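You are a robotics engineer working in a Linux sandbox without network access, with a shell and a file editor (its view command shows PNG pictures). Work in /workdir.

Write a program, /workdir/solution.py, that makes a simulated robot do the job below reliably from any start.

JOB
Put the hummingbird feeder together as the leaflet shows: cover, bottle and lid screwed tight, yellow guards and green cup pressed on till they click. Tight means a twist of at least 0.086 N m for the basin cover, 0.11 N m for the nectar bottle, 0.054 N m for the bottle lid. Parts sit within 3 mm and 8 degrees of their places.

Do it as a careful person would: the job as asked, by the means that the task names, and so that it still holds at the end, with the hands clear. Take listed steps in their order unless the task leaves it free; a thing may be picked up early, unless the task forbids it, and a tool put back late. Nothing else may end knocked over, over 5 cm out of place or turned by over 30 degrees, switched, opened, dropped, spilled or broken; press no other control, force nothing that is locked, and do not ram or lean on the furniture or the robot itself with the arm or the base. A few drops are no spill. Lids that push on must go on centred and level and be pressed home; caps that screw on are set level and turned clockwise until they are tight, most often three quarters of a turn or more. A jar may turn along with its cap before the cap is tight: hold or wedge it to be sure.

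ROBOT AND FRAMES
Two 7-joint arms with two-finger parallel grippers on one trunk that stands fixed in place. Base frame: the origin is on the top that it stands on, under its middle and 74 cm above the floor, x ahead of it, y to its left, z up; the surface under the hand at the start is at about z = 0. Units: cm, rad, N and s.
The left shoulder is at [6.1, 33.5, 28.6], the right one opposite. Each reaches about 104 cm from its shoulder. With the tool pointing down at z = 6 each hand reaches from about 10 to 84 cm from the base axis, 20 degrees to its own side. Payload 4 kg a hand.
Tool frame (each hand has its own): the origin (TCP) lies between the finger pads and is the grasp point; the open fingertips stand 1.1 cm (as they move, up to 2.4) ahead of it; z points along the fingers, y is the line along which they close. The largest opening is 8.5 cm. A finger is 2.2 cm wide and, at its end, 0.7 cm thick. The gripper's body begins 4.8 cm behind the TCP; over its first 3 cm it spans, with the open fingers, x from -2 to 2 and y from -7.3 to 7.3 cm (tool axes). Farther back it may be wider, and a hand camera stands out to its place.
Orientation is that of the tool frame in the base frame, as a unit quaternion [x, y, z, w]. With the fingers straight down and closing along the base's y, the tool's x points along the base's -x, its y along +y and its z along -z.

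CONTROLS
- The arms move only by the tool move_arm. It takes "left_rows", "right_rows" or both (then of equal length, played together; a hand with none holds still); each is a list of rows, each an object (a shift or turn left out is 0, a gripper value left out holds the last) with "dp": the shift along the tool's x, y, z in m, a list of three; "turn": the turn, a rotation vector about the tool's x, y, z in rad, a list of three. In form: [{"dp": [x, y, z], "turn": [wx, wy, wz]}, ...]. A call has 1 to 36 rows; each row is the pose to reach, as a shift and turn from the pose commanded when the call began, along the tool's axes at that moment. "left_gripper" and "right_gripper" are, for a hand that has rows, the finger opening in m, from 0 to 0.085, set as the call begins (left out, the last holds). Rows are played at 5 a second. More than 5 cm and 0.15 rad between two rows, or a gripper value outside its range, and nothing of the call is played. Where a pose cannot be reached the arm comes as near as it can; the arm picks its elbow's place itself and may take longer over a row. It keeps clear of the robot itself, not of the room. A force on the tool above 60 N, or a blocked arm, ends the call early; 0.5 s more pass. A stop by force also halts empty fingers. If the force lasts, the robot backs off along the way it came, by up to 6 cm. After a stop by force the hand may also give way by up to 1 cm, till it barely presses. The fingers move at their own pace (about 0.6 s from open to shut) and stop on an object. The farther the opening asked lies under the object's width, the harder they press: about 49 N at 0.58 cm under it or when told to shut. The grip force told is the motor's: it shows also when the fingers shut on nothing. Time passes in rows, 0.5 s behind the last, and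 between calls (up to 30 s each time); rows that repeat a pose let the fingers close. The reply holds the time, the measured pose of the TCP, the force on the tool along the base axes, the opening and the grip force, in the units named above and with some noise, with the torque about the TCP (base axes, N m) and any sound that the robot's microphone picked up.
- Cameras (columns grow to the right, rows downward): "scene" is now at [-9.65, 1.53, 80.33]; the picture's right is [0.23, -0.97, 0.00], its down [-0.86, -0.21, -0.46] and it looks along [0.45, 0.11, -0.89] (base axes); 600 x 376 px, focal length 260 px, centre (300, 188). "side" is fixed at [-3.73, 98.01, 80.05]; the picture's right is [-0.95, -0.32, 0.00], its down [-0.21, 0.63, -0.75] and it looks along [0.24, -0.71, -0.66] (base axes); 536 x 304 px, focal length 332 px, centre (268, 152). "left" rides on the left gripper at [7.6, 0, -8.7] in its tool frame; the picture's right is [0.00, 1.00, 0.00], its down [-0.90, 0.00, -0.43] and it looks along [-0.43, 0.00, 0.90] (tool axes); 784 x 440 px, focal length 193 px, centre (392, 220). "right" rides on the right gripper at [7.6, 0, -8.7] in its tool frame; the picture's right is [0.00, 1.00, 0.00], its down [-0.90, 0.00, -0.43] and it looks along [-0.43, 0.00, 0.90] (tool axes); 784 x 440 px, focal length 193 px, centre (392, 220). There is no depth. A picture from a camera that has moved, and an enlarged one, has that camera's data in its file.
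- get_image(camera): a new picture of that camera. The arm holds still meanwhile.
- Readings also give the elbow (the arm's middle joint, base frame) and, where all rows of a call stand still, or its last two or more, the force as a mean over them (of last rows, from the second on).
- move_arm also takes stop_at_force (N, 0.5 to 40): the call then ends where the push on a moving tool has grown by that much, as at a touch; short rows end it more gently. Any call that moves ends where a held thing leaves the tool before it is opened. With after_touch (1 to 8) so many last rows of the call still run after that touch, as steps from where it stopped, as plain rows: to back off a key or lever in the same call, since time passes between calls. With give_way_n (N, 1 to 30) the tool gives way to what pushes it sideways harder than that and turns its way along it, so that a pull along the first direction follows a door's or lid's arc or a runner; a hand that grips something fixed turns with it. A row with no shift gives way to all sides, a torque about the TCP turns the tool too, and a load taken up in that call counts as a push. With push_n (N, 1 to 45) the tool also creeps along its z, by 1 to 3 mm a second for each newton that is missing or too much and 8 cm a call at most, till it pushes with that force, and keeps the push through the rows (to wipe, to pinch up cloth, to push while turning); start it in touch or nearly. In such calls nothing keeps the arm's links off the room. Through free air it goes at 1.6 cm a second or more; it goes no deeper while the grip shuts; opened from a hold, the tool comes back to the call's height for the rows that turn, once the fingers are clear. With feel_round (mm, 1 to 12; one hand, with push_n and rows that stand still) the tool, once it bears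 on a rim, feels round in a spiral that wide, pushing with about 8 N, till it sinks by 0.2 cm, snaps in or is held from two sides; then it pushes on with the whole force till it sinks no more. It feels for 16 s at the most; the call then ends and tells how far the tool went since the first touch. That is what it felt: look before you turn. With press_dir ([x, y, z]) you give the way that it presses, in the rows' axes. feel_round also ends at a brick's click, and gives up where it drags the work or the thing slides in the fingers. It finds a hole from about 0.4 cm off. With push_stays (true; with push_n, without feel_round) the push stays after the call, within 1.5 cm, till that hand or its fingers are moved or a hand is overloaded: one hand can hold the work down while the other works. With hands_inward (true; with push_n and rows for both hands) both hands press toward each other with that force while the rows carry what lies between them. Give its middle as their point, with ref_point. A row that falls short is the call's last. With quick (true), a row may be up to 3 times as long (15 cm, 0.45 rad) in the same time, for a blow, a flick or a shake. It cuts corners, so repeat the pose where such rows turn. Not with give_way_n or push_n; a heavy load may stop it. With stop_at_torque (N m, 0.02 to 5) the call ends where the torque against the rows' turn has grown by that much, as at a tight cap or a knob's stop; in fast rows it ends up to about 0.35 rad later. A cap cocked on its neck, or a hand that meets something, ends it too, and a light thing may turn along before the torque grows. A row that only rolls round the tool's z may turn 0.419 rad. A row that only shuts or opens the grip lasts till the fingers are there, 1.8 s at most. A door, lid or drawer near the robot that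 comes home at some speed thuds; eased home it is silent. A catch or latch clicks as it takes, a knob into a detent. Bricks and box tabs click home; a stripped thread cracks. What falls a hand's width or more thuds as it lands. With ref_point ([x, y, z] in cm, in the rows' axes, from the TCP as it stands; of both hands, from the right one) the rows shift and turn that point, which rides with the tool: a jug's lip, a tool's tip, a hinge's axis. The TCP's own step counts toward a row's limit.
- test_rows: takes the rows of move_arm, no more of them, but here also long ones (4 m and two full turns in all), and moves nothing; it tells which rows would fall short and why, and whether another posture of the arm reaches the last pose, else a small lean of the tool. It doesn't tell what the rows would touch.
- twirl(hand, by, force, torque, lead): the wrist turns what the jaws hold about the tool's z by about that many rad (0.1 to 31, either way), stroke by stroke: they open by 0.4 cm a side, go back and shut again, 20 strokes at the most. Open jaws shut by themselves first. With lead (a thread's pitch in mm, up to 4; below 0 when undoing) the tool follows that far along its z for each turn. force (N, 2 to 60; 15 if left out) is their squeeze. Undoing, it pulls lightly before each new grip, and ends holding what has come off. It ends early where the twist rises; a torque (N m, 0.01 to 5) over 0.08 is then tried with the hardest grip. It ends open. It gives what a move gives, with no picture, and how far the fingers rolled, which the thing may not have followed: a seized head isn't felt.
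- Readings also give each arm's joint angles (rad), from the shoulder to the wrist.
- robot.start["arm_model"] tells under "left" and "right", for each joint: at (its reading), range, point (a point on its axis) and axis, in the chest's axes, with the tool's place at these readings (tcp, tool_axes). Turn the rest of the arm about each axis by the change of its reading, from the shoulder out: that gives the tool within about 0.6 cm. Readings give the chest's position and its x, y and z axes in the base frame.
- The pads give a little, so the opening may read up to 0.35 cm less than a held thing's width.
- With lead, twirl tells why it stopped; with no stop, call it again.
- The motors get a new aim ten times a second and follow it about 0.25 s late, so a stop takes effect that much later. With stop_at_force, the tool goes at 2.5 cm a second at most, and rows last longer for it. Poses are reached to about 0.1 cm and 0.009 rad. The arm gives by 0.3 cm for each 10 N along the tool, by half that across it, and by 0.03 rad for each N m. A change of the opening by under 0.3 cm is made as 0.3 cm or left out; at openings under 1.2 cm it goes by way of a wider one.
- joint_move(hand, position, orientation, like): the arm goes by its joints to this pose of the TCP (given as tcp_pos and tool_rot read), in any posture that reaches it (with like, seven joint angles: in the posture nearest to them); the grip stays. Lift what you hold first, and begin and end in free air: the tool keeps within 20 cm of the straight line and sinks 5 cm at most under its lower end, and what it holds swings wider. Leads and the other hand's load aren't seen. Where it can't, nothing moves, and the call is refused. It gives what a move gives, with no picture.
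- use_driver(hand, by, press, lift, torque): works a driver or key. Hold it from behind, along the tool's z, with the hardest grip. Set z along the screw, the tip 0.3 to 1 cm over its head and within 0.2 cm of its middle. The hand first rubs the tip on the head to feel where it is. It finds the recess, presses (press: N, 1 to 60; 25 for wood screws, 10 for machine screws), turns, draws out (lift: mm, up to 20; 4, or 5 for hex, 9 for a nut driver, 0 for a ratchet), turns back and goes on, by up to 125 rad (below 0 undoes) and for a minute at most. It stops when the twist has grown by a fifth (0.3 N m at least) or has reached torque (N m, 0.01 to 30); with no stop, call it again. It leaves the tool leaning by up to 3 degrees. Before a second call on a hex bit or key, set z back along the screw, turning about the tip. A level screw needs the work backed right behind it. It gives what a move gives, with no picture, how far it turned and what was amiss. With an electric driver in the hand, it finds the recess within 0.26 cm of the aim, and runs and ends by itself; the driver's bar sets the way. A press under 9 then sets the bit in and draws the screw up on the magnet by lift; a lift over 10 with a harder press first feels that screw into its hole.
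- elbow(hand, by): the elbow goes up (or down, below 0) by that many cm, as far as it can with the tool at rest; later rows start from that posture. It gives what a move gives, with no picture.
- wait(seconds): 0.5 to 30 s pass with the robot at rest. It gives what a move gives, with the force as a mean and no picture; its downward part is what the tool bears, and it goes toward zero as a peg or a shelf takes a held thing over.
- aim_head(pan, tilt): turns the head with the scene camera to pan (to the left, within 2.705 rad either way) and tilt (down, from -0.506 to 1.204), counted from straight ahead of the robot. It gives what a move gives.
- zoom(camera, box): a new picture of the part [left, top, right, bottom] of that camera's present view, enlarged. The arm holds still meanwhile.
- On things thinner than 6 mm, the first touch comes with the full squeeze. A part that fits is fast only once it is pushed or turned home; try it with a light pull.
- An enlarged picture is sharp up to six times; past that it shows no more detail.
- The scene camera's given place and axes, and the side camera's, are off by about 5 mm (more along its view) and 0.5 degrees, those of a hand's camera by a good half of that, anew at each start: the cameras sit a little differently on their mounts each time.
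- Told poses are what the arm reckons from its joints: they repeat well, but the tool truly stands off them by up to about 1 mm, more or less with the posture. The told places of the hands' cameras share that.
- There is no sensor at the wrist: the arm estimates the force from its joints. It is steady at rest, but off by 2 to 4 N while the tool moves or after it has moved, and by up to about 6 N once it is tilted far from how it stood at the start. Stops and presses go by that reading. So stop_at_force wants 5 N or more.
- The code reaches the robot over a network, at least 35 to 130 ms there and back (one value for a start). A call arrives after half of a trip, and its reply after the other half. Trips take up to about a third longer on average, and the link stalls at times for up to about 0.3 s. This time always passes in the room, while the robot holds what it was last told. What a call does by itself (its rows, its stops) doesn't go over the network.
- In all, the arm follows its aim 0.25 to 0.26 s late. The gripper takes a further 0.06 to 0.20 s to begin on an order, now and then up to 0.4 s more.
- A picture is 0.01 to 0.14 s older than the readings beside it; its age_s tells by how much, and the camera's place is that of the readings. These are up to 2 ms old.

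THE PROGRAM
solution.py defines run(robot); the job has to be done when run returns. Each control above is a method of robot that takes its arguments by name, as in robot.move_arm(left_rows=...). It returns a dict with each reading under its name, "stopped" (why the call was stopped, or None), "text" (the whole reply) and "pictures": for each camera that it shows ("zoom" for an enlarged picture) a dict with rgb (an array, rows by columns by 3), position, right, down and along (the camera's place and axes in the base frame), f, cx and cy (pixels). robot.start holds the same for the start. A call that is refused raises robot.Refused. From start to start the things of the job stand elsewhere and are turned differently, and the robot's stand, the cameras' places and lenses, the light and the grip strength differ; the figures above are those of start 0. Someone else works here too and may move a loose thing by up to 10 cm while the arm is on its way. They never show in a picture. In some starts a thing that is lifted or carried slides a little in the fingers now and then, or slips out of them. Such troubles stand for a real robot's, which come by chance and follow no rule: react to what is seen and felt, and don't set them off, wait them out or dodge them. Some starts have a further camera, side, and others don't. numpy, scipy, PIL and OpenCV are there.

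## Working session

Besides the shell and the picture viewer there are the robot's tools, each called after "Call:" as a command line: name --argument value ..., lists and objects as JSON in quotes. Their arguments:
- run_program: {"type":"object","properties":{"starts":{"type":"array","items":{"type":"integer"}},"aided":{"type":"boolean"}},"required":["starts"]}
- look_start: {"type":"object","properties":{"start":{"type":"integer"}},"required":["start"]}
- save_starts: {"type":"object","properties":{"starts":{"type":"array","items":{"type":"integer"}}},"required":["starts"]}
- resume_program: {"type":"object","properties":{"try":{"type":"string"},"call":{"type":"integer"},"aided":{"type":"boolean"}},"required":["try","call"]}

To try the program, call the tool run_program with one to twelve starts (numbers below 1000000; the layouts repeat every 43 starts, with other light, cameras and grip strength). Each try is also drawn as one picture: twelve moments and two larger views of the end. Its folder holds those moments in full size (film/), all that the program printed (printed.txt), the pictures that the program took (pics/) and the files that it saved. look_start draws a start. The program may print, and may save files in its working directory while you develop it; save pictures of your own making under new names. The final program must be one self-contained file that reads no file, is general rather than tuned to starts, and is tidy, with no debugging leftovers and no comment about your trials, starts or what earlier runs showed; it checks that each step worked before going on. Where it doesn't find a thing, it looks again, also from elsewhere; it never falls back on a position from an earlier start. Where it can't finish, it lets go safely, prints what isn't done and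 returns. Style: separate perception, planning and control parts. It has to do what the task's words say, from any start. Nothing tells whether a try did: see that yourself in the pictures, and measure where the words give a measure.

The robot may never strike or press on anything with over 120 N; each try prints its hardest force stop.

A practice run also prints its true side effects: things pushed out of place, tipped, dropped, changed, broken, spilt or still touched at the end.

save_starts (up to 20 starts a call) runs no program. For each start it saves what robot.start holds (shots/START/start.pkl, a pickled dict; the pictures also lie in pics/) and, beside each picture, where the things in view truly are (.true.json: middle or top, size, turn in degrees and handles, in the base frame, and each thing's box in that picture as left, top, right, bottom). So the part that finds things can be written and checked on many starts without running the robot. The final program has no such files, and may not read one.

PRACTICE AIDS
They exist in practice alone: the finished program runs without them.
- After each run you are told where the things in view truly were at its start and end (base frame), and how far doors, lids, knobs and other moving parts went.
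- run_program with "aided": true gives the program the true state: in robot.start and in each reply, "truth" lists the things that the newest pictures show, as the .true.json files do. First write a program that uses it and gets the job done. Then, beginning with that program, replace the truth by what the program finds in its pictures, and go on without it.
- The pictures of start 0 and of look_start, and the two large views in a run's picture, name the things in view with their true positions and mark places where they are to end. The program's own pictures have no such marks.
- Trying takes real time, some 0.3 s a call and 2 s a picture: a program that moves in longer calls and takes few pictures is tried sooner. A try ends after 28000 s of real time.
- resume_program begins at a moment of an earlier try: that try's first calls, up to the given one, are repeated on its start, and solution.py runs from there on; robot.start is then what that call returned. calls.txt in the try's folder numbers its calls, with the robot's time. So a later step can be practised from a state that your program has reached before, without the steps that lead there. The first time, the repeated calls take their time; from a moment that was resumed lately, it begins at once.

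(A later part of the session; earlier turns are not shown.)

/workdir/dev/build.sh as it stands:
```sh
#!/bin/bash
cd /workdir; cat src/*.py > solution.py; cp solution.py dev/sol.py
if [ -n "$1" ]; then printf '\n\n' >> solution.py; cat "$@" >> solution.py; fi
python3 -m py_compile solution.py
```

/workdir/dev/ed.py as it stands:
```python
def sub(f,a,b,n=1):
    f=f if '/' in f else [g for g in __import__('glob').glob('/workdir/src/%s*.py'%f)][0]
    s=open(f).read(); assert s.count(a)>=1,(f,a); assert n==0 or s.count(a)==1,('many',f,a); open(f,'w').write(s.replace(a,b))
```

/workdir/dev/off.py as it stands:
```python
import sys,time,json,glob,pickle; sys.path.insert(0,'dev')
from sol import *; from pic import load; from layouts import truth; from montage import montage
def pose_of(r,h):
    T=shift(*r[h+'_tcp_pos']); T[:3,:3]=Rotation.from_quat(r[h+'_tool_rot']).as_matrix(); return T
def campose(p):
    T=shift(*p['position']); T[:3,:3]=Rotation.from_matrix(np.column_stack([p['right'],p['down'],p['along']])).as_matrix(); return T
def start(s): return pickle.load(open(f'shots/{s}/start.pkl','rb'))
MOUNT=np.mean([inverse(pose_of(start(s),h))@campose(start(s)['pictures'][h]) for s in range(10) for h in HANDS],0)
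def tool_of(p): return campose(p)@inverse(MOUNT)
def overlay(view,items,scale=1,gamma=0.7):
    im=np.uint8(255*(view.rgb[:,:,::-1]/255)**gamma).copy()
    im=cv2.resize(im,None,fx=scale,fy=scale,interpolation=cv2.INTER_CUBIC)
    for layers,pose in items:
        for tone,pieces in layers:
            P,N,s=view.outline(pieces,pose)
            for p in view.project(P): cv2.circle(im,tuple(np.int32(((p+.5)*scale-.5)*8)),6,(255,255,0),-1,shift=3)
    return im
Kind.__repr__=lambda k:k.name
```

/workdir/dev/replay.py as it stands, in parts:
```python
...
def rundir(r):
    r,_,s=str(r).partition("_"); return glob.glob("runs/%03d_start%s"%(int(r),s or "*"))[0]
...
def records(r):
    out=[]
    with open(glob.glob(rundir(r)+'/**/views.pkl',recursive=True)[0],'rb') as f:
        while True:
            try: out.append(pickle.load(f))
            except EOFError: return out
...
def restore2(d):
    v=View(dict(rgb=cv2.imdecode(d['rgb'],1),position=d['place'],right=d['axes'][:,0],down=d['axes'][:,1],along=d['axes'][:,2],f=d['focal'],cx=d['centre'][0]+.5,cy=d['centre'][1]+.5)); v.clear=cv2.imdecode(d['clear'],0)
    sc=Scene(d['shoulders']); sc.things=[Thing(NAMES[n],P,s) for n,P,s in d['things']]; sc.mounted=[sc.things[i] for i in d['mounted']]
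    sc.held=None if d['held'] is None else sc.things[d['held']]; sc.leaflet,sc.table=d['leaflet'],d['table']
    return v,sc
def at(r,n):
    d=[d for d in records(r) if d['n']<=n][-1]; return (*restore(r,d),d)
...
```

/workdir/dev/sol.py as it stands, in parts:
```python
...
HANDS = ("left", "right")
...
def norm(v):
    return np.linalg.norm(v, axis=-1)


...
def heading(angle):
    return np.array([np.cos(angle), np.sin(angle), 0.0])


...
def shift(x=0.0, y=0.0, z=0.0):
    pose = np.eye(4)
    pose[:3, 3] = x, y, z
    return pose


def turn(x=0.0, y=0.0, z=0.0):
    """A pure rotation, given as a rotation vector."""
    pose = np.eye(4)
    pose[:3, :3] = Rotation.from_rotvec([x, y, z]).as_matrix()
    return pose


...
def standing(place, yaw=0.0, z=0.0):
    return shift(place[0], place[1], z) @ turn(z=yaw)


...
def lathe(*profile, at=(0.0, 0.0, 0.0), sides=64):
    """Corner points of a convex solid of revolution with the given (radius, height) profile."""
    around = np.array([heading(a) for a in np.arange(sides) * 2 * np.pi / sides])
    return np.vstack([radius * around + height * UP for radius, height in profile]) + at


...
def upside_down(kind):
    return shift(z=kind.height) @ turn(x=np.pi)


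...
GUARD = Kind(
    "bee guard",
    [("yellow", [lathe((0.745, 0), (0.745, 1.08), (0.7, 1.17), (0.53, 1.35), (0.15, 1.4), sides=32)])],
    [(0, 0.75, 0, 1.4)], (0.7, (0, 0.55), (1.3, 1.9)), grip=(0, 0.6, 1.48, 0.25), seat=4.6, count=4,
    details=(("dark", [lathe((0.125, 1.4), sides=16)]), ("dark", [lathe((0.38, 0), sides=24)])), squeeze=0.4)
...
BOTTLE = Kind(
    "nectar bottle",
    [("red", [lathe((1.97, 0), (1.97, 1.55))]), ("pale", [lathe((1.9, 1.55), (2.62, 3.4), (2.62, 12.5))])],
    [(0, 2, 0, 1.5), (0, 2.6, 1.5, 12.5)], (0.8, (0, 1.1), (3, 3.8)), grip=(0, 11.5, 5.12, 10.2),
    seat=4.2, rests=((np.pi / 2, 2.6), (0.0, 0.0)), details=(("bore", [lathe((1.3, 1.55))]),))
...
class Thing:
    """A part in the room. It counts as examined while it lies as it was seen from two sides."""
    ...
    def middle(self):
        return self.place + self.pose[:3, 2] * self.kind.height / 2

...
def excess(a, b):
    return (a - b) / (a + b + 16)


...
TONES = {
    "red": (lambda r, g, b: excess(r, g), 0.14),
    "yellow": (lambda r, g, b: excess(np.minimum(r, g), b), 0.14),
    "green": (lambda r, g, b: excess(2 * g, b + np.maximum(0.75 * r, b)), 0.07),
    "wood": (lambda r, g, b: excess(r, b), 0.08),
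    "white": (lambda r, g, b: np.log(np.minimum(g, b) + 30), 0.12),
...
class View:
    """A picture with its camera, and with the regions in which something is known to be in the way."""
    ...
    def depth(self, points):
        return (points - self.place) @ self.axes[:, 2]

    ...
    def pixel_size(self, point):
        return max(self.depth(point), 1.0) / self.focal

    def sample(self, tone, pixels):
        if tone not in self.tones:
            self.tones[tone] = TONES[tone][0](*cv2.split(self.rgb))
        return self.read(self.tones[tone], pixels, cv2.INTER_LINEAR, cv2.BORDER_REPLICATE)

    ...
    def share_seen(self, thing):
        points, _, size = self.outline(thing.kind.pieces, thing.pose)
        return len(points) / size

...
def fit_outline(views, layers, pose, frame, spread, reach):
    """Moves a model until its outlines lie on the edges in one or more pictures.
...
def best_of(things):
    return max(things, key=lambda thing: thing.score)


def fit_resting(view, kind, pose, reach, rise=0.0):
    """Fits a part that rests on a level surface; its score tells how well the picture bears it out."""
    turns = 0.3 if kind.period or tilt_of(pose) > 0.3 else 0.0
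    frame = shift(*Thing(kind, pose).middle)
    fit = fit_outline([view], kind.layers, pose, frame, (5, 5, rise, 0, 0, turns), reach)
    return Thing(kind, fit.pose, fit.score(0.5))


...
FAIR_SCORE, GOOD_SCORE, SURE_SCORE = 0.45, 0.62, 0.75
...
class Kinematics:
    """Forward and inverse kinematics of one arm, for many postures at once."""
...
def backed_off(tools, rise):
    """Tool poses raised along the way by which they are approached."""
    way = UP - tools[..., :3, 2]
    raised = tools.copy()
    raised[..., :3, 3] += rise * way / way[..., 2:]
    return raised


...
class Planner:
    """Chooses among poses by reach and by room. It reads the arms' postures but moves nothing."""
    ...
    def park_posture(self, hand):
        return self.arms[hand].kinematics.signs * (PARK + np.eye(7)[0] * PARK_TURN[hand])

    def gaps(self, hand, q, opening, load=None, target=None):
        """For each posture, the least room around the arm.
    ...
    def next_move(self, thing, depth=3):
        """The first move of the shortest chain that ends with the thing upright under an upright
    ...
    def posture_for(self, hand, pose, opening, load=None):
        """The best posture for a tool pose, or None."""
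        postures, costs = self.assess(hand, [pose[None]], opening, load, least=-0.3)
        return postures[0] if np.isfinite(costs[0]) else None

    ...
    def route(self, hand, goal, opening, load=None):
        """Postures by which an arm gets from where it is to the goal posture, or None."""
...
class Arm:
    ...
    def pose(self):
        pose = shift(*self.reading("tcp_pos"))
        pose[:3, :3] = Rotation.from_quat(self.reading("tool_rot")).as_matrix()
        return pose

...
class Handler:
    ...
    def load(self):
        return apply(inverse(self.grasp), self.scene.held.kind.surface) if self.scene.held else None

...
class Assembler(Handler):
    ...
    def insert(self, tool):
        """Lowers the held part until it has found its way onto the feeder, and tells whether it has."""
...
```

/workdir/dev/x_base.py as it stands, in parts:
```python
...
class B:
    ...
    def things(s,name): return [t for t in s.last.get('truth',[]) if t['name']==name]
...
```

View /workdir/view/m.png

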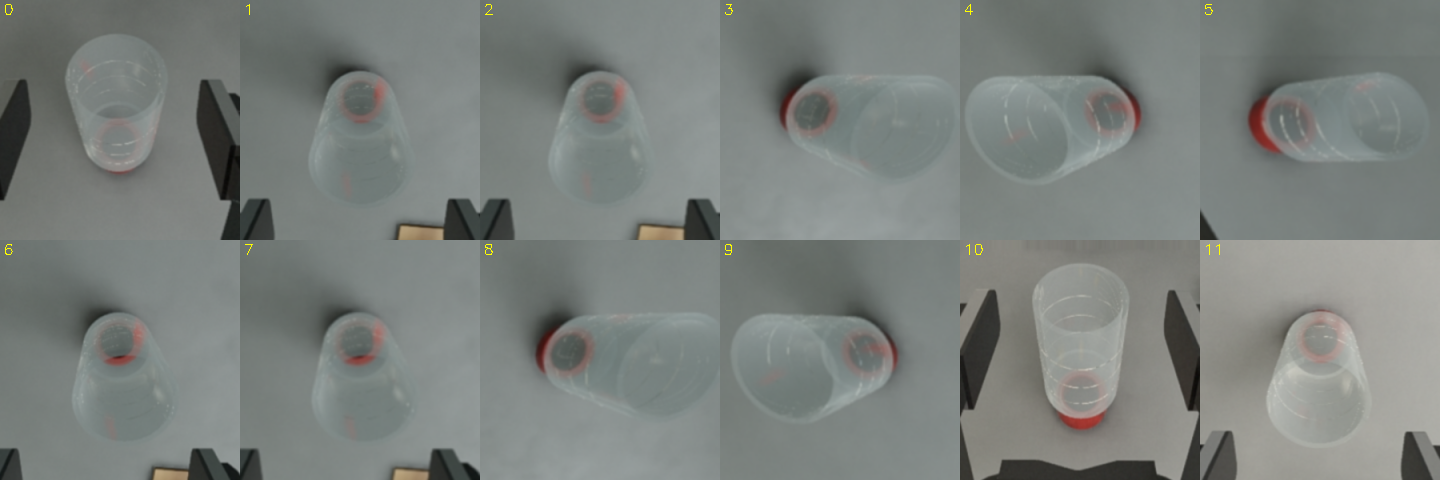

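```bash
cd /workdir && cat > /tmp/e5.py <<'EOF'
import sys; sys.path.insert(0,'dev')
from ed import sub
sub('30','''    "yellow": (lambda r, g, b: excess(np.minimum(r, g), b), 0.14),''','''    "yellow": (lambda r, g, b: (np.minimum(r, g) - b) / (np.maximum(r, b) + 30), 0.13),''')
sub('20','''    details: further layers that show only from close by.
''','''    details: further layers that show only from close by.
    marks: those that tell which end is up.
''')
sub('20','''    details: tuple = ()
''','''    details: tuple = ()
    marks: tuple = ()
''')
sub('20','''    details=(("dark", [lathe((0.125''','''    marks=(("dark", [lathe((0.125''')
sub('20','''    @property
    def on_side(self):''','''    @property
    def colour(self):
        return next(tone for tone, _ in self.layers if tone != "pale")

    @property
    def on_side(self):''')
sub('20','''that have the first layer's tone,
        radii that lack it).''','''that have its colour, radii that lack it).''')
sub('20','''[("red", [lathe((1.97, 0), (1.97, 1.55))]), ("pale", [lathe((1.9, 1.55), (2.62, 3.4), (2.62, 12.5))])],''','''[("pale", [lathe((1.9, 1.55), (2.62, 3.4), (2.62, 12.5))]), ("red", [lathe((1.97, 0), (1.97, 1.55))])],''')
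sub('30','''    tone = kind.layers[0][0]
''','''    tone = kind.colour
''')
sub('30','''    layers = kind.layers + list(kind.details)

''','''    layers = [*kind.layers, *kind.details, *kind.marks]

''')
sub('30','''    layers = thing.kind.layers + list(thing.kind.details)
    fit = fit_outline([view], layers, thing.pose''','''    kind = thing.kind
    fit = fit_outline([view], [*kind.layers, *kind.details, *kind.marks], thing.pose''')
sub('30','''kind.layers + list(kind.details), tool @''','''[*kind.layers, *kind.details], tool @''')
sub('35','''if t.kind.layers[0][0] == kind.layers[0][0]]''','''if t.kind.colour == kind.colour]''')
sub('60','''t.kind.layers[0][0] == thing.kind.layers[0][0] == "red"''','''t.kind.colour == thing.kind.colour == "red"''')
EOF
python3 /tmp/e5.py; dev/build.sh; cat > dev/t_bottle.py <<'EOF'
import sys; sys.path.insert(0,'dev')
from replay import *
import sol
def mk(mode):
    def steps(self,tone,pixels,normals,gap):
        f=lambda t:(self.sample(t,pixels-gap*normals)-self.sample(t,pixels+gap*normals))/TONES[t][1]
        if tone!='pale' or mode=='now': return np.abs(f(tone)) if tone=='shade' else f(tone)
        a,c=f('pale'),f('bore')
        return {'abs':np.abs(a),'neg':np.maximum(a,-0.7*a),'both':np.abs(a)+c,'hyp':np.maximum(a,-0.7*a)+0.7*c,'mx':np.maximum(a,-0.5*a+1.2*c)}[mode]
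    return steps
S=[]
for r in ('56_5','56_22','54_3','56_1','56_34','52_8','54_5'):
  n=0
  for d in records(r):
    T=[t for t in d['truth'] or [] if t['name']=='nectar bottle' and t['foot_top_z'][0]<0.2]
    if not T or 'rgb' not in d or d['n']>480: continue
    b=Thing(BOTTLE,standing(T[0]['centre'])); up=T[0]['tilt']<5
    if not up:
        B=[Thing(BOTTLE,P) for nme,P,s in d['things'] if nme==BOTTLE.name]
        if not B or B[0].upright or norm(B[0].middle[:2]-T[0]['centre'][:2])>1.5: continue
        b=B[0]; b.pose=shift(*(np.array(T[0]['centre'])-b.middle)*(1,1,0))@b.pose
    v,sc=restore2(d)
    if v.depth(b.middle)<5 or v.share_seen(b)<0.7 or not up and (n:=n+1)>8: continue
    S.append((r,d,b,up))
  records.cache_clear()
rng=np.random.default_rng(0)
for mode in ('now','abs','neg','both','hyp','mx'):
    View.steps=mk(mode); o=[]; rng=np.random.default_rng(0)
    for r,d,b,up in S:
        v,sc=restore2(d); f=fit_resting(v,BOTTLE,shift(*0.3*heading(rng.uniform(0,7)))@b.pose,0.6)
        ph=[fit_resting(v,BOTTLE,shift(*rng.uniform(5,12)*heading(rng.uniform(0,7)))@b.pose,0.8).score for _ in range(4)]
        o.append((up,f.score,norm((f.middle-b.middle)[:2]),max(ph),v.pixel_size(b.middle)))
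    o=np.array(o)
    for up in (1,0):
        s=o[o[:,0]==up]; c=s[s[:,4]<0.1]; print(mode,'up' if up else 'ly',len(s),'score',np.percentile(s[:,1],[0,10,50]).round(2),'close err',np.percentile(c[:,2],[50,90,100]).round(2),'phantom',np.percentile(s[:,3],[50,90,100]).round(2))
EOF
python3 dev/t_bottle.py
```

```text
now up 69 score [0.12 0.51 0.85] close err [0.05 0.31 0.49] phantom [0.17 0.31 0.52]
now ly 28 score [0.42 0.71 0.88] close err [0.14 0.26 0.46] phantom [0.22 0.46 0.6 ]
abs up 69 score [0.33 0.59 0.85] close err [0.05 0.31 0.49] phantom [0.23 0.43 0.67]
abs ly 28 score [0.55 0.74 0.93] close err [0.17 0.26 0.46] phantom [0.29 0.5  0.63]
neg up 69 score [0.28 0.56 0.85] close err [0.05 0.31 0.49] phantom [0.2  0.42 0.6 ]
neg ly 28 score [0.54 0.72 0.93] close err [0.17 0.26 0.46] phantom [0.28 0.48 0.63]
both up 69 score [0.34 0.72 0.9 ] close err [0.06 0.31 0.49] phantom [0.24 0.49 0.76]
both ly 28 score [0.45 0.76 0.93] close err [0.17 0.26 0.46] phantom [0.34 0.5  0.71]
hyp up 69 score [0.31 0.73 0.89] close err [0.06 0.31 0.49] phantom [0.21 0.41 0.62]
hyp ly 28 score [0.46 0.74 0.93] close err [0.17 0.26 0.46] phantom [0.3  0.47 0.71]
mx up 69 score [0.24 0.75 0.9 ] close err [0.06 0.31 0.49] phantom [0.19 0.42 0.51]
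mx ly 28 score [0.46 0.72 0.92] close err [0.17 0.26 0.46] phantom [0.29 0.44 0.68]
```

```bash
cd /workdir && cat > /tmp/e6.py <<'EOF'
import sys; sys.path.insert(0,'dev')
from ed import sub
sub('30','''        """How sharply the tone falls along the normals, in units of the step that counts as an edge."""
        fall = self.sample(tone, pixels - gap * normals) - self.sample(tone, pixels + gap * normals)
        return (np.abs(fall) if tone == "shade" else fall) / TONES[tone][1]
''','''        """How sharply the tone falls along the normals, in units of the step that counts as an edge.
        Pale glass is lighter than its ground, or darker and tinted."""
        def fall(name):
            return (self.sample(name, pixels - gap * normals) - self.sample(name, pixels + gap * normals)) / TONES[name][1]

        if tone == "pale":
            return np.maximum(fall(tone), 1.2 * fall("tint") - 0.5 * fall(tone))
        return np.abs(fall(tone)) if tone == "shade" else fall(tone)
''')
sub('30','"bore"','"tint"'); sub('20','"bore"','"tint"')
sub('35','''            again = fit_resting(view, thing.kind, thing.pose, 0.6)
''','''            again = fit_resting(view, thing.kind, thing.pose, 0.6)
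            if thing is wanted and again.score < SURE_SCORE:
                again = best_of([again, fit_resting(view, thing.kind, thing.pose, 2.0)])
''')
sub('55','STRAY_RANGE = 18.0','STRAY_RANGE = 22.0')
EOF
python3 /tmp/e6.py; dev/build.sh; cat >> dev/replay.py <<'EOF'
def planner_at(r,n):
    from types import SimpleNamespace as NS
    v,sc,d=at(r,n); st=pickle.load(open(glob.glob(rundir(r)+'/**/start_small.pkl',recursive=True)[0],'rb'))
    arms={h:NS(kinematics=Kinematics(st['arm_model'][h],shift(*st['chest position'])),joints=d['arms'][h][1],bumps=[]) for h in HANDS}
    return Planner(sc,arms),sc,d
EOF
cat > /tmp/t5.py <<'EOF'
import sys; sys.path.insert(0,'dev')
from replay import *
np.set_printoptions(precision=2,suppress=True,linewidth=200)
pl,sc,d=planner_at('56_1',354)
g=Thing(GUARD,shift(25.07,18.35,0.75)@turn(z=np.radians(144))@turn(y=np.pi/2)@shift(z=-.7)); sc.things.append(g)
for flip in (0,1):
  g.pose=g.pose@upside_down(GUARD) if flip else g.pose
  m=pl.next_move(g); hover=backed_off(g.pose@m.grasp,7); q=pl.posture_for(m.hand,hover,2.33); q0=pl.arms[m.hand].joints
  print(m.hand,hover[:3,3],hover[:3,2],q0,q,pl.gaps(m.hand,np.array([q0,q]),2.33), pl.route(m.hand,q,2.33))
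  print(pl.gaps(m.hand,np.linspace(q0,q,14),2.33)); park=pl.park_posture(m.hand); print(pl.gaps(m.hand,np.linspace(q0,park,14),2.33),pl.gaps(m.hand,np.linspace(park,q,14),2.33))
EOF
python3 /tmp/t5.py
```

```text
right [24.87 18.5   9.59] [ 0.  0. -1.] [ 1.25  0.95  0.03  1.03 -0.02  1.17  2.44] [ 1.22  0.77  0.    1.42 -0.    0.95  1.3 ] [6.73 7.18] [array([ 1.22,  0.77,  0.  ,  1.42, -0.  ,  0.95,  1.3 ])]
[6.73 6.66 6.64 6.66 6.73 6.85 7.02 7.23 7.18 7.19 7.25 7.22 7.2  7.18]
[ 6.73  8.45 10.48 11.54  8.28  7.    8.05  8.17  8.24  7.38  6.38  5.42  4.5   3.64] [ 3.64  4.33  5.07  5.84  6.64  7.47  8.32  9.18 10.05 10.91 11.78 11.92  9.56  7.18]
right [29.42 15.19  9.58] [-0.66  0.48 -0.57] [ 1.25  0.95  0.03  1.03 -0.02  1.17  2.44] [ 0.65  0.99  0.    1.47 -0.96  1.27  2.46] [6.73 7.44] [array([ 0.65,  0.99,  0.  ,  1.47, -0.96,  1.27,  2.46])]
[6.73 6.27 5.36 3.78 2.95 2.49 2.57 2.84 3.02 3.41 4.01 5.88 6.63 7.44]
[ 6.73  8.45 10.48 11.54  8.28  7.    8.05  8.17  8.24  7.38  6.38  5.42  4.5   3.64] [ 3.64  4.45  5.25  6.01  6.75  7.45  8.12  8.75  9.33  9.87 10.36 10.8  11.19  7.44]
```

```bash
cd /workdir && wc -l src/*.py && cat src/10_geometry.py src/20_parts.py
```

```text
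    94 src/10_geometry.py
   281 src/20_parts.py
   435 src/30_vision.py
   274 src/35_scene.py
    97 src/40_kin.py
   472 src/45_planner.py
   223 src/50_control.py
   256 src/55_handler.py
   268 src/60_job.py
  2400 total
"""Assembles the hummingbird feeder in the order of its leaflet.

Units are cm, rad and N. A pose is a 4 x 4 matrix in the robot's base frame.
A part's own frame has its origin in the middle of its underside and z along its axis.
"""
from copy import copy
from dataclasses import dataclass

import cv2
import numpy as np
from scipy.spatial.transform import Rotation

HANDS = ("left", "right")
UP = np.array([0.0, 0.0, 1.0])


# ======================================================================================
# Geometry
# ======================================================================================

def norm(v):
    return np.linalg.norm(v, axis=-1)


def unit(v):
    v = np.asarray(v, float)
    return v / np.maximum(norm(v)[..., None], 1e-12)


def wrap(angle, period=2 * np.pi):
    return (angle + period / 2) % period - period / 2


def heading(angle):
    return np.array([np.cos(angle), np.sin(angle), 0.0])


def azimuth(v):
    return np.arctan2(v[..., 1], v[..., 0])


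def shift(x=0.0, y=0.0, z=0.0):
    pose = np.eye(4)
    pose[:3, 3] = x, y, z
    return pose


def turn(x=0.0, y=0.0, z=0.0):
    """A pure rotation, given as a rotation vector."""
    pose = np.eye(4)
    pose[:3, :3] = Rotation.from_rotvec([x, y, z]).as_matrix()
    return pose


def inverse(pose):
    return np.linalg.inv(pose)


def apply(pose, points):
    """Points moved by a pose, or by each of a stack of poses."""
    return points @ np.swapaxes(pose[..., :3, :3], -1, -2) + pose[..., None, :3, 3]


def rotation_vector(pose):
    return Rotation.from_matrix(pose[..., :3, :3]).as_rotvec()


def tilt_of(pose):
    return np.arccos(np.clip(pose[2, 2], -1, 1))


def yaw_of(pose):
    return azimuth(pose[:3, 0])


def standing(place, yaw=0.0, z=0.0):
    return shift(place[0], place[1], z) @ turn(z=yaw)


def pointing_down(place, yaw, lean=0.0):
    """Tool pose with the camera's side toward yaw; a lean lays the wrist over toward that side."""
    return shift(*place) @ turn(z=yaw) @ turn(y=lean) @ turn(x=np.pi)


def level_grid(cells, middle):
    """A square grid of points round a middle, on its level."""
    return np.stack([*np.meshgrid(cells, cells), np.zeros((len(cells),) * 2)], -1) + middle


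def segment_distance(points, a, b):
    along = np.clip((points - a) @ (b - a) / max((b - a) @ (b - a), 1e-9), 0, 1)
    return norm(points - a - along[..., None] * (b - a))


# ======================================================================================
# What the parts and the gripper look like
# ======================================================================================

def lathe(*profile, at=(0.0, 0.0, 0.0), sides=64):
    """Corner points of a convex solid of revolution with the given (radius, height) profile."""
    around = np.array([heading(a) for a in np.arange(sides) * 2 * np.pi / sides])
    return np.vstack([radius * around + height * UP for radius, height in profile]) + at


def box(xs, ys, zs):
    return np.array([(x, y, z) for x in xs for y in ys for z in zs], float)


def repeated(piece, times):
    return [apply(turn(z=2 * np.pi * i / times), piece) for i in range(times)]


def hoop(inner, outer, bottom, top, sides=40):
    """A ring as convex segments."""
    return repeated(np.array([r * heading(a) + z * UP for r in (inner, outer) for z in (bottom, top)
                              for a in (0, 2 * np.pi / sides)]), sides)


@dataclass(eq=False)
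class Kind:
    """A kind of part.

    layers: (tone, convex pieces) whose outlines show in that tone of a picture.
    solids: (inner radius, outer radius, bottom, top) of rings that enclose it.
    blob: its most telling spot: (height on the axis, radii that have its colour, radii that lack it).
    grip: (radius, height, width, lowest fingertip height) of the place where it is held upright.
    seat: the height of its underside in the finished feeder.
    period: the turn after which it looks the same, 0 if it is round.
    rests: the (tilt, height of the origin) in which it may lie on the table.
    details: further layers that show only from close by.
    marks: those that tell which end is up.
    two_sided: whether it is the same upside down.
    squeeze: how far under its width the fingers are told to shut.
    """
    name: str
    layers: list
    solids: list
    blob: tuple
    grip: tuple = ()
    seat: float = 0.0
    period: float = 0.0
    rests: tuple = ((0.0, 0.0),)
    count: int = 1
    details: tuple = ()
    marks: tuple = ()
    two_sided: bool = False
    squeeze: float = 0.9

    @property
    def radius(self):
        return max(solid[1] for solid in self.solids)

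    @property
    def height(self):
        return max(solid[3] for solid in self.solids)

    @property
    def colour(self):
        return next(tone for tone, _ in self.layers if tone != "pale")

    @property
    def on_side(self):
        """Its tilt and the height of its origin when it lies on its side."""
        return self.rests[0] if self.rests[0][0] else (np.pi / 2, self.radius)

    @property
    def pieces(self):
        return [piece for _, pieces in self.layers for piece in pieces]

    @property
    def hulls(self):
        """Convex pieces that enclose it."""
        return [piece for inner, outer, bottom, top in self.solids
                for piece in (hoop(inner, outer, bottom, top) if inner else [lathe((outer, bottom), (outer, top))])]

    @property
    def surface(self):
        """Points all over its outside."""
        return np.vstack([lathe(*[(outer, z) for z in np.linspace(bottom, top, 2 + int((top - bottom) / 3))],
                                sides=6 + int(2 * outer)) for _, outer, bottom, top in self.solids])


def upside_down(kind):
    return shift(z=kind.height) @ turn(x=np.pi)


PORT_RADIUS, PORT_TIP, NECK_TIP, RIDGE_TOP = 4.4, 2.85, 2.9, 1.3
PORT = lathe((0.32, 1.2), (0.32, 2.68), (0.2, 2.82), at=(PORT_RADIUS, 0, 0), sides=16)

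BASIN = Kind(
    "feeder basin",
    [("red", [lathe((4.2, 0), (5.6, 1.5), (5.6, 3.45)), lathe((6.2, 1.5), (6.2, 1.6))]),
     ("gleam", hoop(5.28, 5.6, 3.45, 3.45))],
    [(0, 6.2, 0, 1.6), (5.25, 5.6, 0, 3.45)], (1.7, (0, 5), (7, 8)), grip=(5.44, 2.75, 0.35, 1.9))
RING = Kind(
    "perch ring",
    [("red", hoop(8.1, 8.7, 0, 1) + hoop(5.7, 6.16, 0, 1)),
     ("red", repeated(box((6.2, 8.1), (-0.33, 0.33), (0.3, 0.7)), 4))],
    [(8.1, 8.7, 0, 1), (5.7, 6.2, 0, 1)], (0.5, (8, 8.8), (9.6, 10.6)), grip=(8.38, 0.6, 0.7, 0.15),
    seat=1.6, period=np.pi / 2, two_sided=True)
COVER = Kind(
    "basin cover",
    [("red", [lathe((6.15, 0), (6.15, 1.05), (6.05, 1.15))]), ("dark", [lathe((0.87, NECK_TIP))]),
     ("shade", repeated(PORT, 4))],
    [(0, 6.15, 0, 1.2), (0, 1.3, 0, NECK_TIP)], (0.7, (1.5, 5.5), (6.8, 7.8)), grip=(0, 2.2, 2.6, 1.45),
    seat=2.58, period=np.pi / 2)
FLOWER = Kind(
    "port flower",
    [("white", [lathe((1.1, 0.75))] + repeated(lathe((0.52, 0.75), at=(0.96, 0, 0), sides=20), 6))],
    [(0, 1.5, 0, 0.8)], (0.7, (0.5, 1.2), (1.9, 2.5)), grip=(0, 0.45, 2.72, 0.1),
    seat=3.8, period=np.pi / 3, count=4, details=(("dark", [lathe((0.375, 0.78), sides=24)]),), two_sided=True,
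    squeeze=0.4)
GUARD = Kind(
    "bee guard",
    [("yellow", [lathe((0.745, 0), (0.745, 1.08), (0.7, 1.17), (0.53, 1.35), (0.15, 1.4), sides=32)])],
    [(0, 0.75, 0, 1.4)], (0.7, (0, 0.55), (1.3, 1.9)), grip=(0, 0.6, 1.48, 0.25), seat=4.6, count=4,
    marks=(("dark", [lathe((0.125, 1.4), sides=16)]), ("dark", [lathe((0.38, 0), sides=24)])), squeeze=0.4)
SEAL = Kind(
    "seal ring",
    [("dark", hoop(1.365, 2, 0, 0.39, sides=32))],
    [(0, 2, 0, 0.4)], (0.2, (1.35, 2), (2.3, 2.7)), grip=(0, 0.2, 3.1, -0.4),
    seat=3.8, rests=((0.0, RIDGE_TOP), (0.0, 0.0)), two_sided=True, squeeze=0.0)
BLOCK = Kind(
    "drying block",
    [("wood", [box((-3, 3), (-2.5, 2.5), (0, 0.5)), box((-0.5, 0.5), (-2.5, 2.5), (0.5, RIDGE_TOP))])],
    [(0, 3.9, 0, 0.5), (0, 1, 0, RIDGE_TOP)], (0.5, (0, 2.8), (4.3, 5.3)), period=np.pi)
BOTTLE = Kind(
    "nectar bottle",
    [("pale", [lathe((1.9, 1.55), (2.62, 3.4), (2.62, 12.5))]), ("red", [lathe((1.97, 0), (1.97, 1.55))])],
    [(0, 2, 0, 1.5), (0, 2.6, 1.5, 12.5)], (0.8, (0, 1.1), (3, 3.8)), grip=(0, 11.5, 5.12, 10.2),
    seat=4.2, rests=((np.pi / 2, 2.6), (0.0, 0.0)), details=(("tint", [lathe((1.3, 1.55))]),))
LID = Kind(
    "bottle lid",
    [("red", [lathe((3, 0), (3, 1.16), (2.8, 1.27)), lathe((0.375, 1.4), (0.375, 2.4), sides=16)])],
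    [(0, 3, 0, 1.4), (0, 0.4, 0, 2.4)], (0.7, (0, 2.5), (3.7, 4.5)), grip=(0, 0.8, 5.93, 0.2), seat=15.8)
MOAT = Kind(
    "ant moat",
    [("green", [lathe((1.68, 0), (1.68, 1)), lathe((2.06, 1), (2.06, 1.3), (2.5, 3.6)),
                lathe((0.4, 3.6), (0.4, 4.7), (0.2, 6.5), sides=12)])],
    [(0, 2.5, 0, 3.6), (0, 1, 0, 6.6)], (2.2, (0, 1.7), (3.6, 4.4)), grip=(0, 3.3, 4.97, 2.1),
    seat=17.2, rests=((np.radians(81), 1.88), (0.0, 0.0)), details=(("dark", [lathe((2.19, 3.6))]),))
HUB = lathe((6.16, 1.5), (6.16, 2.6))
RINGED_BASIN = Kind(
    "basin with ring",
    [("red", hoop(8.1, 8.7, RING.seat, RING.seat + 1) + [HUB, BASIN.pieces[0]]), BASIN.layers[1]],
    BASIN.solids, (2.6, (0, 5.5), (10, 11)))
CLOSED_BASIN = Kind(
    "basin with cover",
    [("red", hoop(8.1, 8.7, RING.seat, RING.seat + 1) + [HUB, COVER.pieces[0] + COVER.seat * UP])],
    BASIN.solids, (3.2, (1.5, 5.5), (10, 11)))
BOTTLE_MOUTH = Kind("bottle's mouth", [("pale", [lathe((2.62, 12.5))])], BOTTLE.solids, ())
PEG = Kind("port", [], [(0, 0.32, 1.2, PORT_TIP)], ())
KINDS = (COVER, RING, BASIN, LID, BOTTLE, MOAT, BLOCK, SEAL, FLOWER, GUARD)

# The leaflet's frame lies in the middle of its foot line, with x toward its prop.
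LEAFLET_HALF_WIDTH, LEAFLET_DEPTH = 21.0, 19.3
LEAFLET_RISE = np.array([13.4, 0.0, 26.5])
LEAFLET_FOOT = box((0, LEAFLET_DEPTH), (-LEAFLET_HALF_WIDTH, LEAFLET_HALF_WIDTH), (0,))
LEAFLET_FACE = np.vstack([LEAFLET_FOOT[:2], LEAFLET_FOOT[:2] + LEAFLET_RISE])
# The table's frame lies in its middle, with x toward the long edge behind the leaflet.
TABLE_HALVES = np.array([41.0, 68.0])


@dataclass(eq=False)
class Thing:
    """A part in the room. It counts as examined while it lies as it was seen from two sides."""
    kind: Kind
    pose: np.ndarray
    score: float = 1.0
    examined: bool = False

    @property
    def place(self):
        return self.pose[:3, 3]

    @property
    def middle(self):
        return self.place + self.pose[:3, 2] * self.kind.height / 2

    @property
    def upright(self):
        return tilt_of(self.pose) < 0.3

    @property
    def astray(self):
        """Whether it lies otherwise than its kind rests on the table."""
        return all(abs(tilt_of(self.pose) - tilt) + abs(self.place[2] - height) > 0.02 for tilt, height in self.kind.rests)

    def come_to_rest(self):
        """Puts it flat on the table if that is where it nearly is."""
        if self.kind.two_sided and tilt_of(self.pose) > np.pi / 2:
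            self.pose = self.pose @ upside_down(self.kind)
        ways = [*self.kind.rests, self.kind.on_side, (np.pi, self.kind.height)]
        tilt, height = min(ways, key=lambda way: abs(tilt_of(self.pose) - way[0]) + 0.1 * abs(self.place[2] - way[1]))
        off = tilt - tilt_of(self.pose)
        if abs(off) * max(self.kind.radius, self.kind.height / 2) < 0.33:
            across = heading(azimuth(self.pose[:3, 2]) + np.pi / 2)
            level = shift(*self.middle) @ turn(*off * across) @ shift(*-self.middle) @ self.pose
            self.pose = shift(z=(height - level[2, 3]) * (abs(height - level[2, 3]) < 0.35)) @ level

    def move_to(self, pose):
        """Takes on a new pose, in that one of its equal-looking turns which is nearest to the old."""
        if self.upright and tilt_of(pose) < 0.3:
            change = wrap(yaw_of(pose) - yaw_of(self.pose))
            kept = wrap(change, self.kind.period) if self.kind.period else 0.0
            pose = pose @ turn(z=kept - change)
        self.pose = pose

    def distance(self, points):
        local = apply(inverse(self.pose), points)
        radius, height = norm(local[..., :2]), local[..., 2]
        gaps = []
        for inner, outer, bottom, top in self.kind.solids:
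            across = np.maximum(radius - outer, inner - radius if inner else -np.inf)
            along = np.maximum(bottom - height, height - top)
            gaps.append(np.hypot(np.maximum(across, 0), np.maximum(along, 0))
                        + np.minimum(np.maximum(across, along), 0))
        return np.min(gaps, axis=0)

    def floor_distance(self, places):
        """The distance from its footprint, seen from above."""
        inset = self.pose[:3, 2] * min(self.kind.radius, self.kind.height / 2) * 0.6
        ends = self.place + inset, self.place + self.pose[:3, 2] * self.kind.height - inset
        return segment_distance(places[..., :2], ends[0][:2], ends[1][:2]) - self.kind.radius


PAD_HALF_WIDTH = 1.1
FULL_OPENING = 8.5


def tip_reach(opening):
    """How far the fingertips stand ahead of the TCP; the fingers swing on 5.715 cm links."""
    return 2.44 - 5.715 + np.sqrt(5.715 ** 2 - (opening / 2 - 0.55) ** 2)


def pad_linings(opening):
    """The dark rubber on the two pads, in the tool frame."""
    tip = tip_reach(opening)
    edge = [(PAD_HALF_WIDTH - 0.5 + 0.5 * np.cos(a), tip - 0.5 + 0.5 * np.sin(a)) for a in np.linspace(0, np.pi / 2, 5)]
    return repeated(np.array([(side * x, opening / 2 + y, z) for x, z in edge + [(PAD_HALF_WIDTH, tip - 3.75)]
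                              for side in (-1, 1) for y in (0.03, 0.17)]), 2)


def gripper_pieces(opening):
    """All of the gripper that its own camera sees, in the tool frame."""
    tip, half, across = tip_reach(opening), opening / 2, (-PAD_HALF_WIDTH, PAD_HALF_WIDTH)
    pad = box(across, (half, half + 0.76), (tip - 3.75, tip))
    back = box(across, (half + 0.7, half + 1.35), (tip - 3.9, tip - 0.6))
    links = np.vstack([box((-1.5, 1.5), (half, half + 3.4), (tip - 3.8, tip - 5)), box((-2, 2), (0.6, 7.2), (-9.3,))])
    return repeated(pad, 2) + repeated(back, 2) + repeated(links, 2) + [box((-2, 2), (-3.2, 3.2), (-9.3, -4.9))]


def capsule_piece(a, b, radius):
    ball = lathe(*[(radius * np.cos(up), radius * np.sin(up)) for up in np.radians([-80, -40, 0, 40, 80])], sides=10)
    return np.vstack([ball + a, ball + b])


def finger_spheres(opening):
    """Rows of (x, y, z, radius) in the tool frame that cover the two fingers."""
    tip, half = tip_reach(opening), opening / 2
    one = [(x, half + 0.36, tip - 0.36, 0.36) for x in (-0.74, 0, 0.74)]
    one += [(x, half + 0.68, tip - back, 0.68) for x in (-0.45, 0.45) for back in (1.2, 2.3, 3.4)]
    return np.vstack([one, np.multiply(one, (1, -1, 1, 1))])


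def hand_spheres(opening):
    """Rows of (x, y, z, radius) in the tool frame that cover the gripper's body, camera and wrist."""
    tip, half = tip_reach(opening), opening / 2
    one = [(0, half + 1.9, tip - 5.4, 1.5), (0, 4.2 + half / 2.6, tip - 7.6, 1.7), (0, 5.4, tip - 9.8, 1.8),
           (0, 1.8, -7.4, 2.6), (6, 3, -15.3, 2.6)]
    middle = [(0, 0, -11.8, 4.1), (8, 0, -10.1, 2.2), (5, 0, -12, 1.5), (-4.4, 0, -10.3, 2.3),
              (0, 0, -17, 4.8), (0, 0, -23, 4.8)]
    return np.vstack([one, np.multiply(one, (1, -1, 1, 1)), middle])
```

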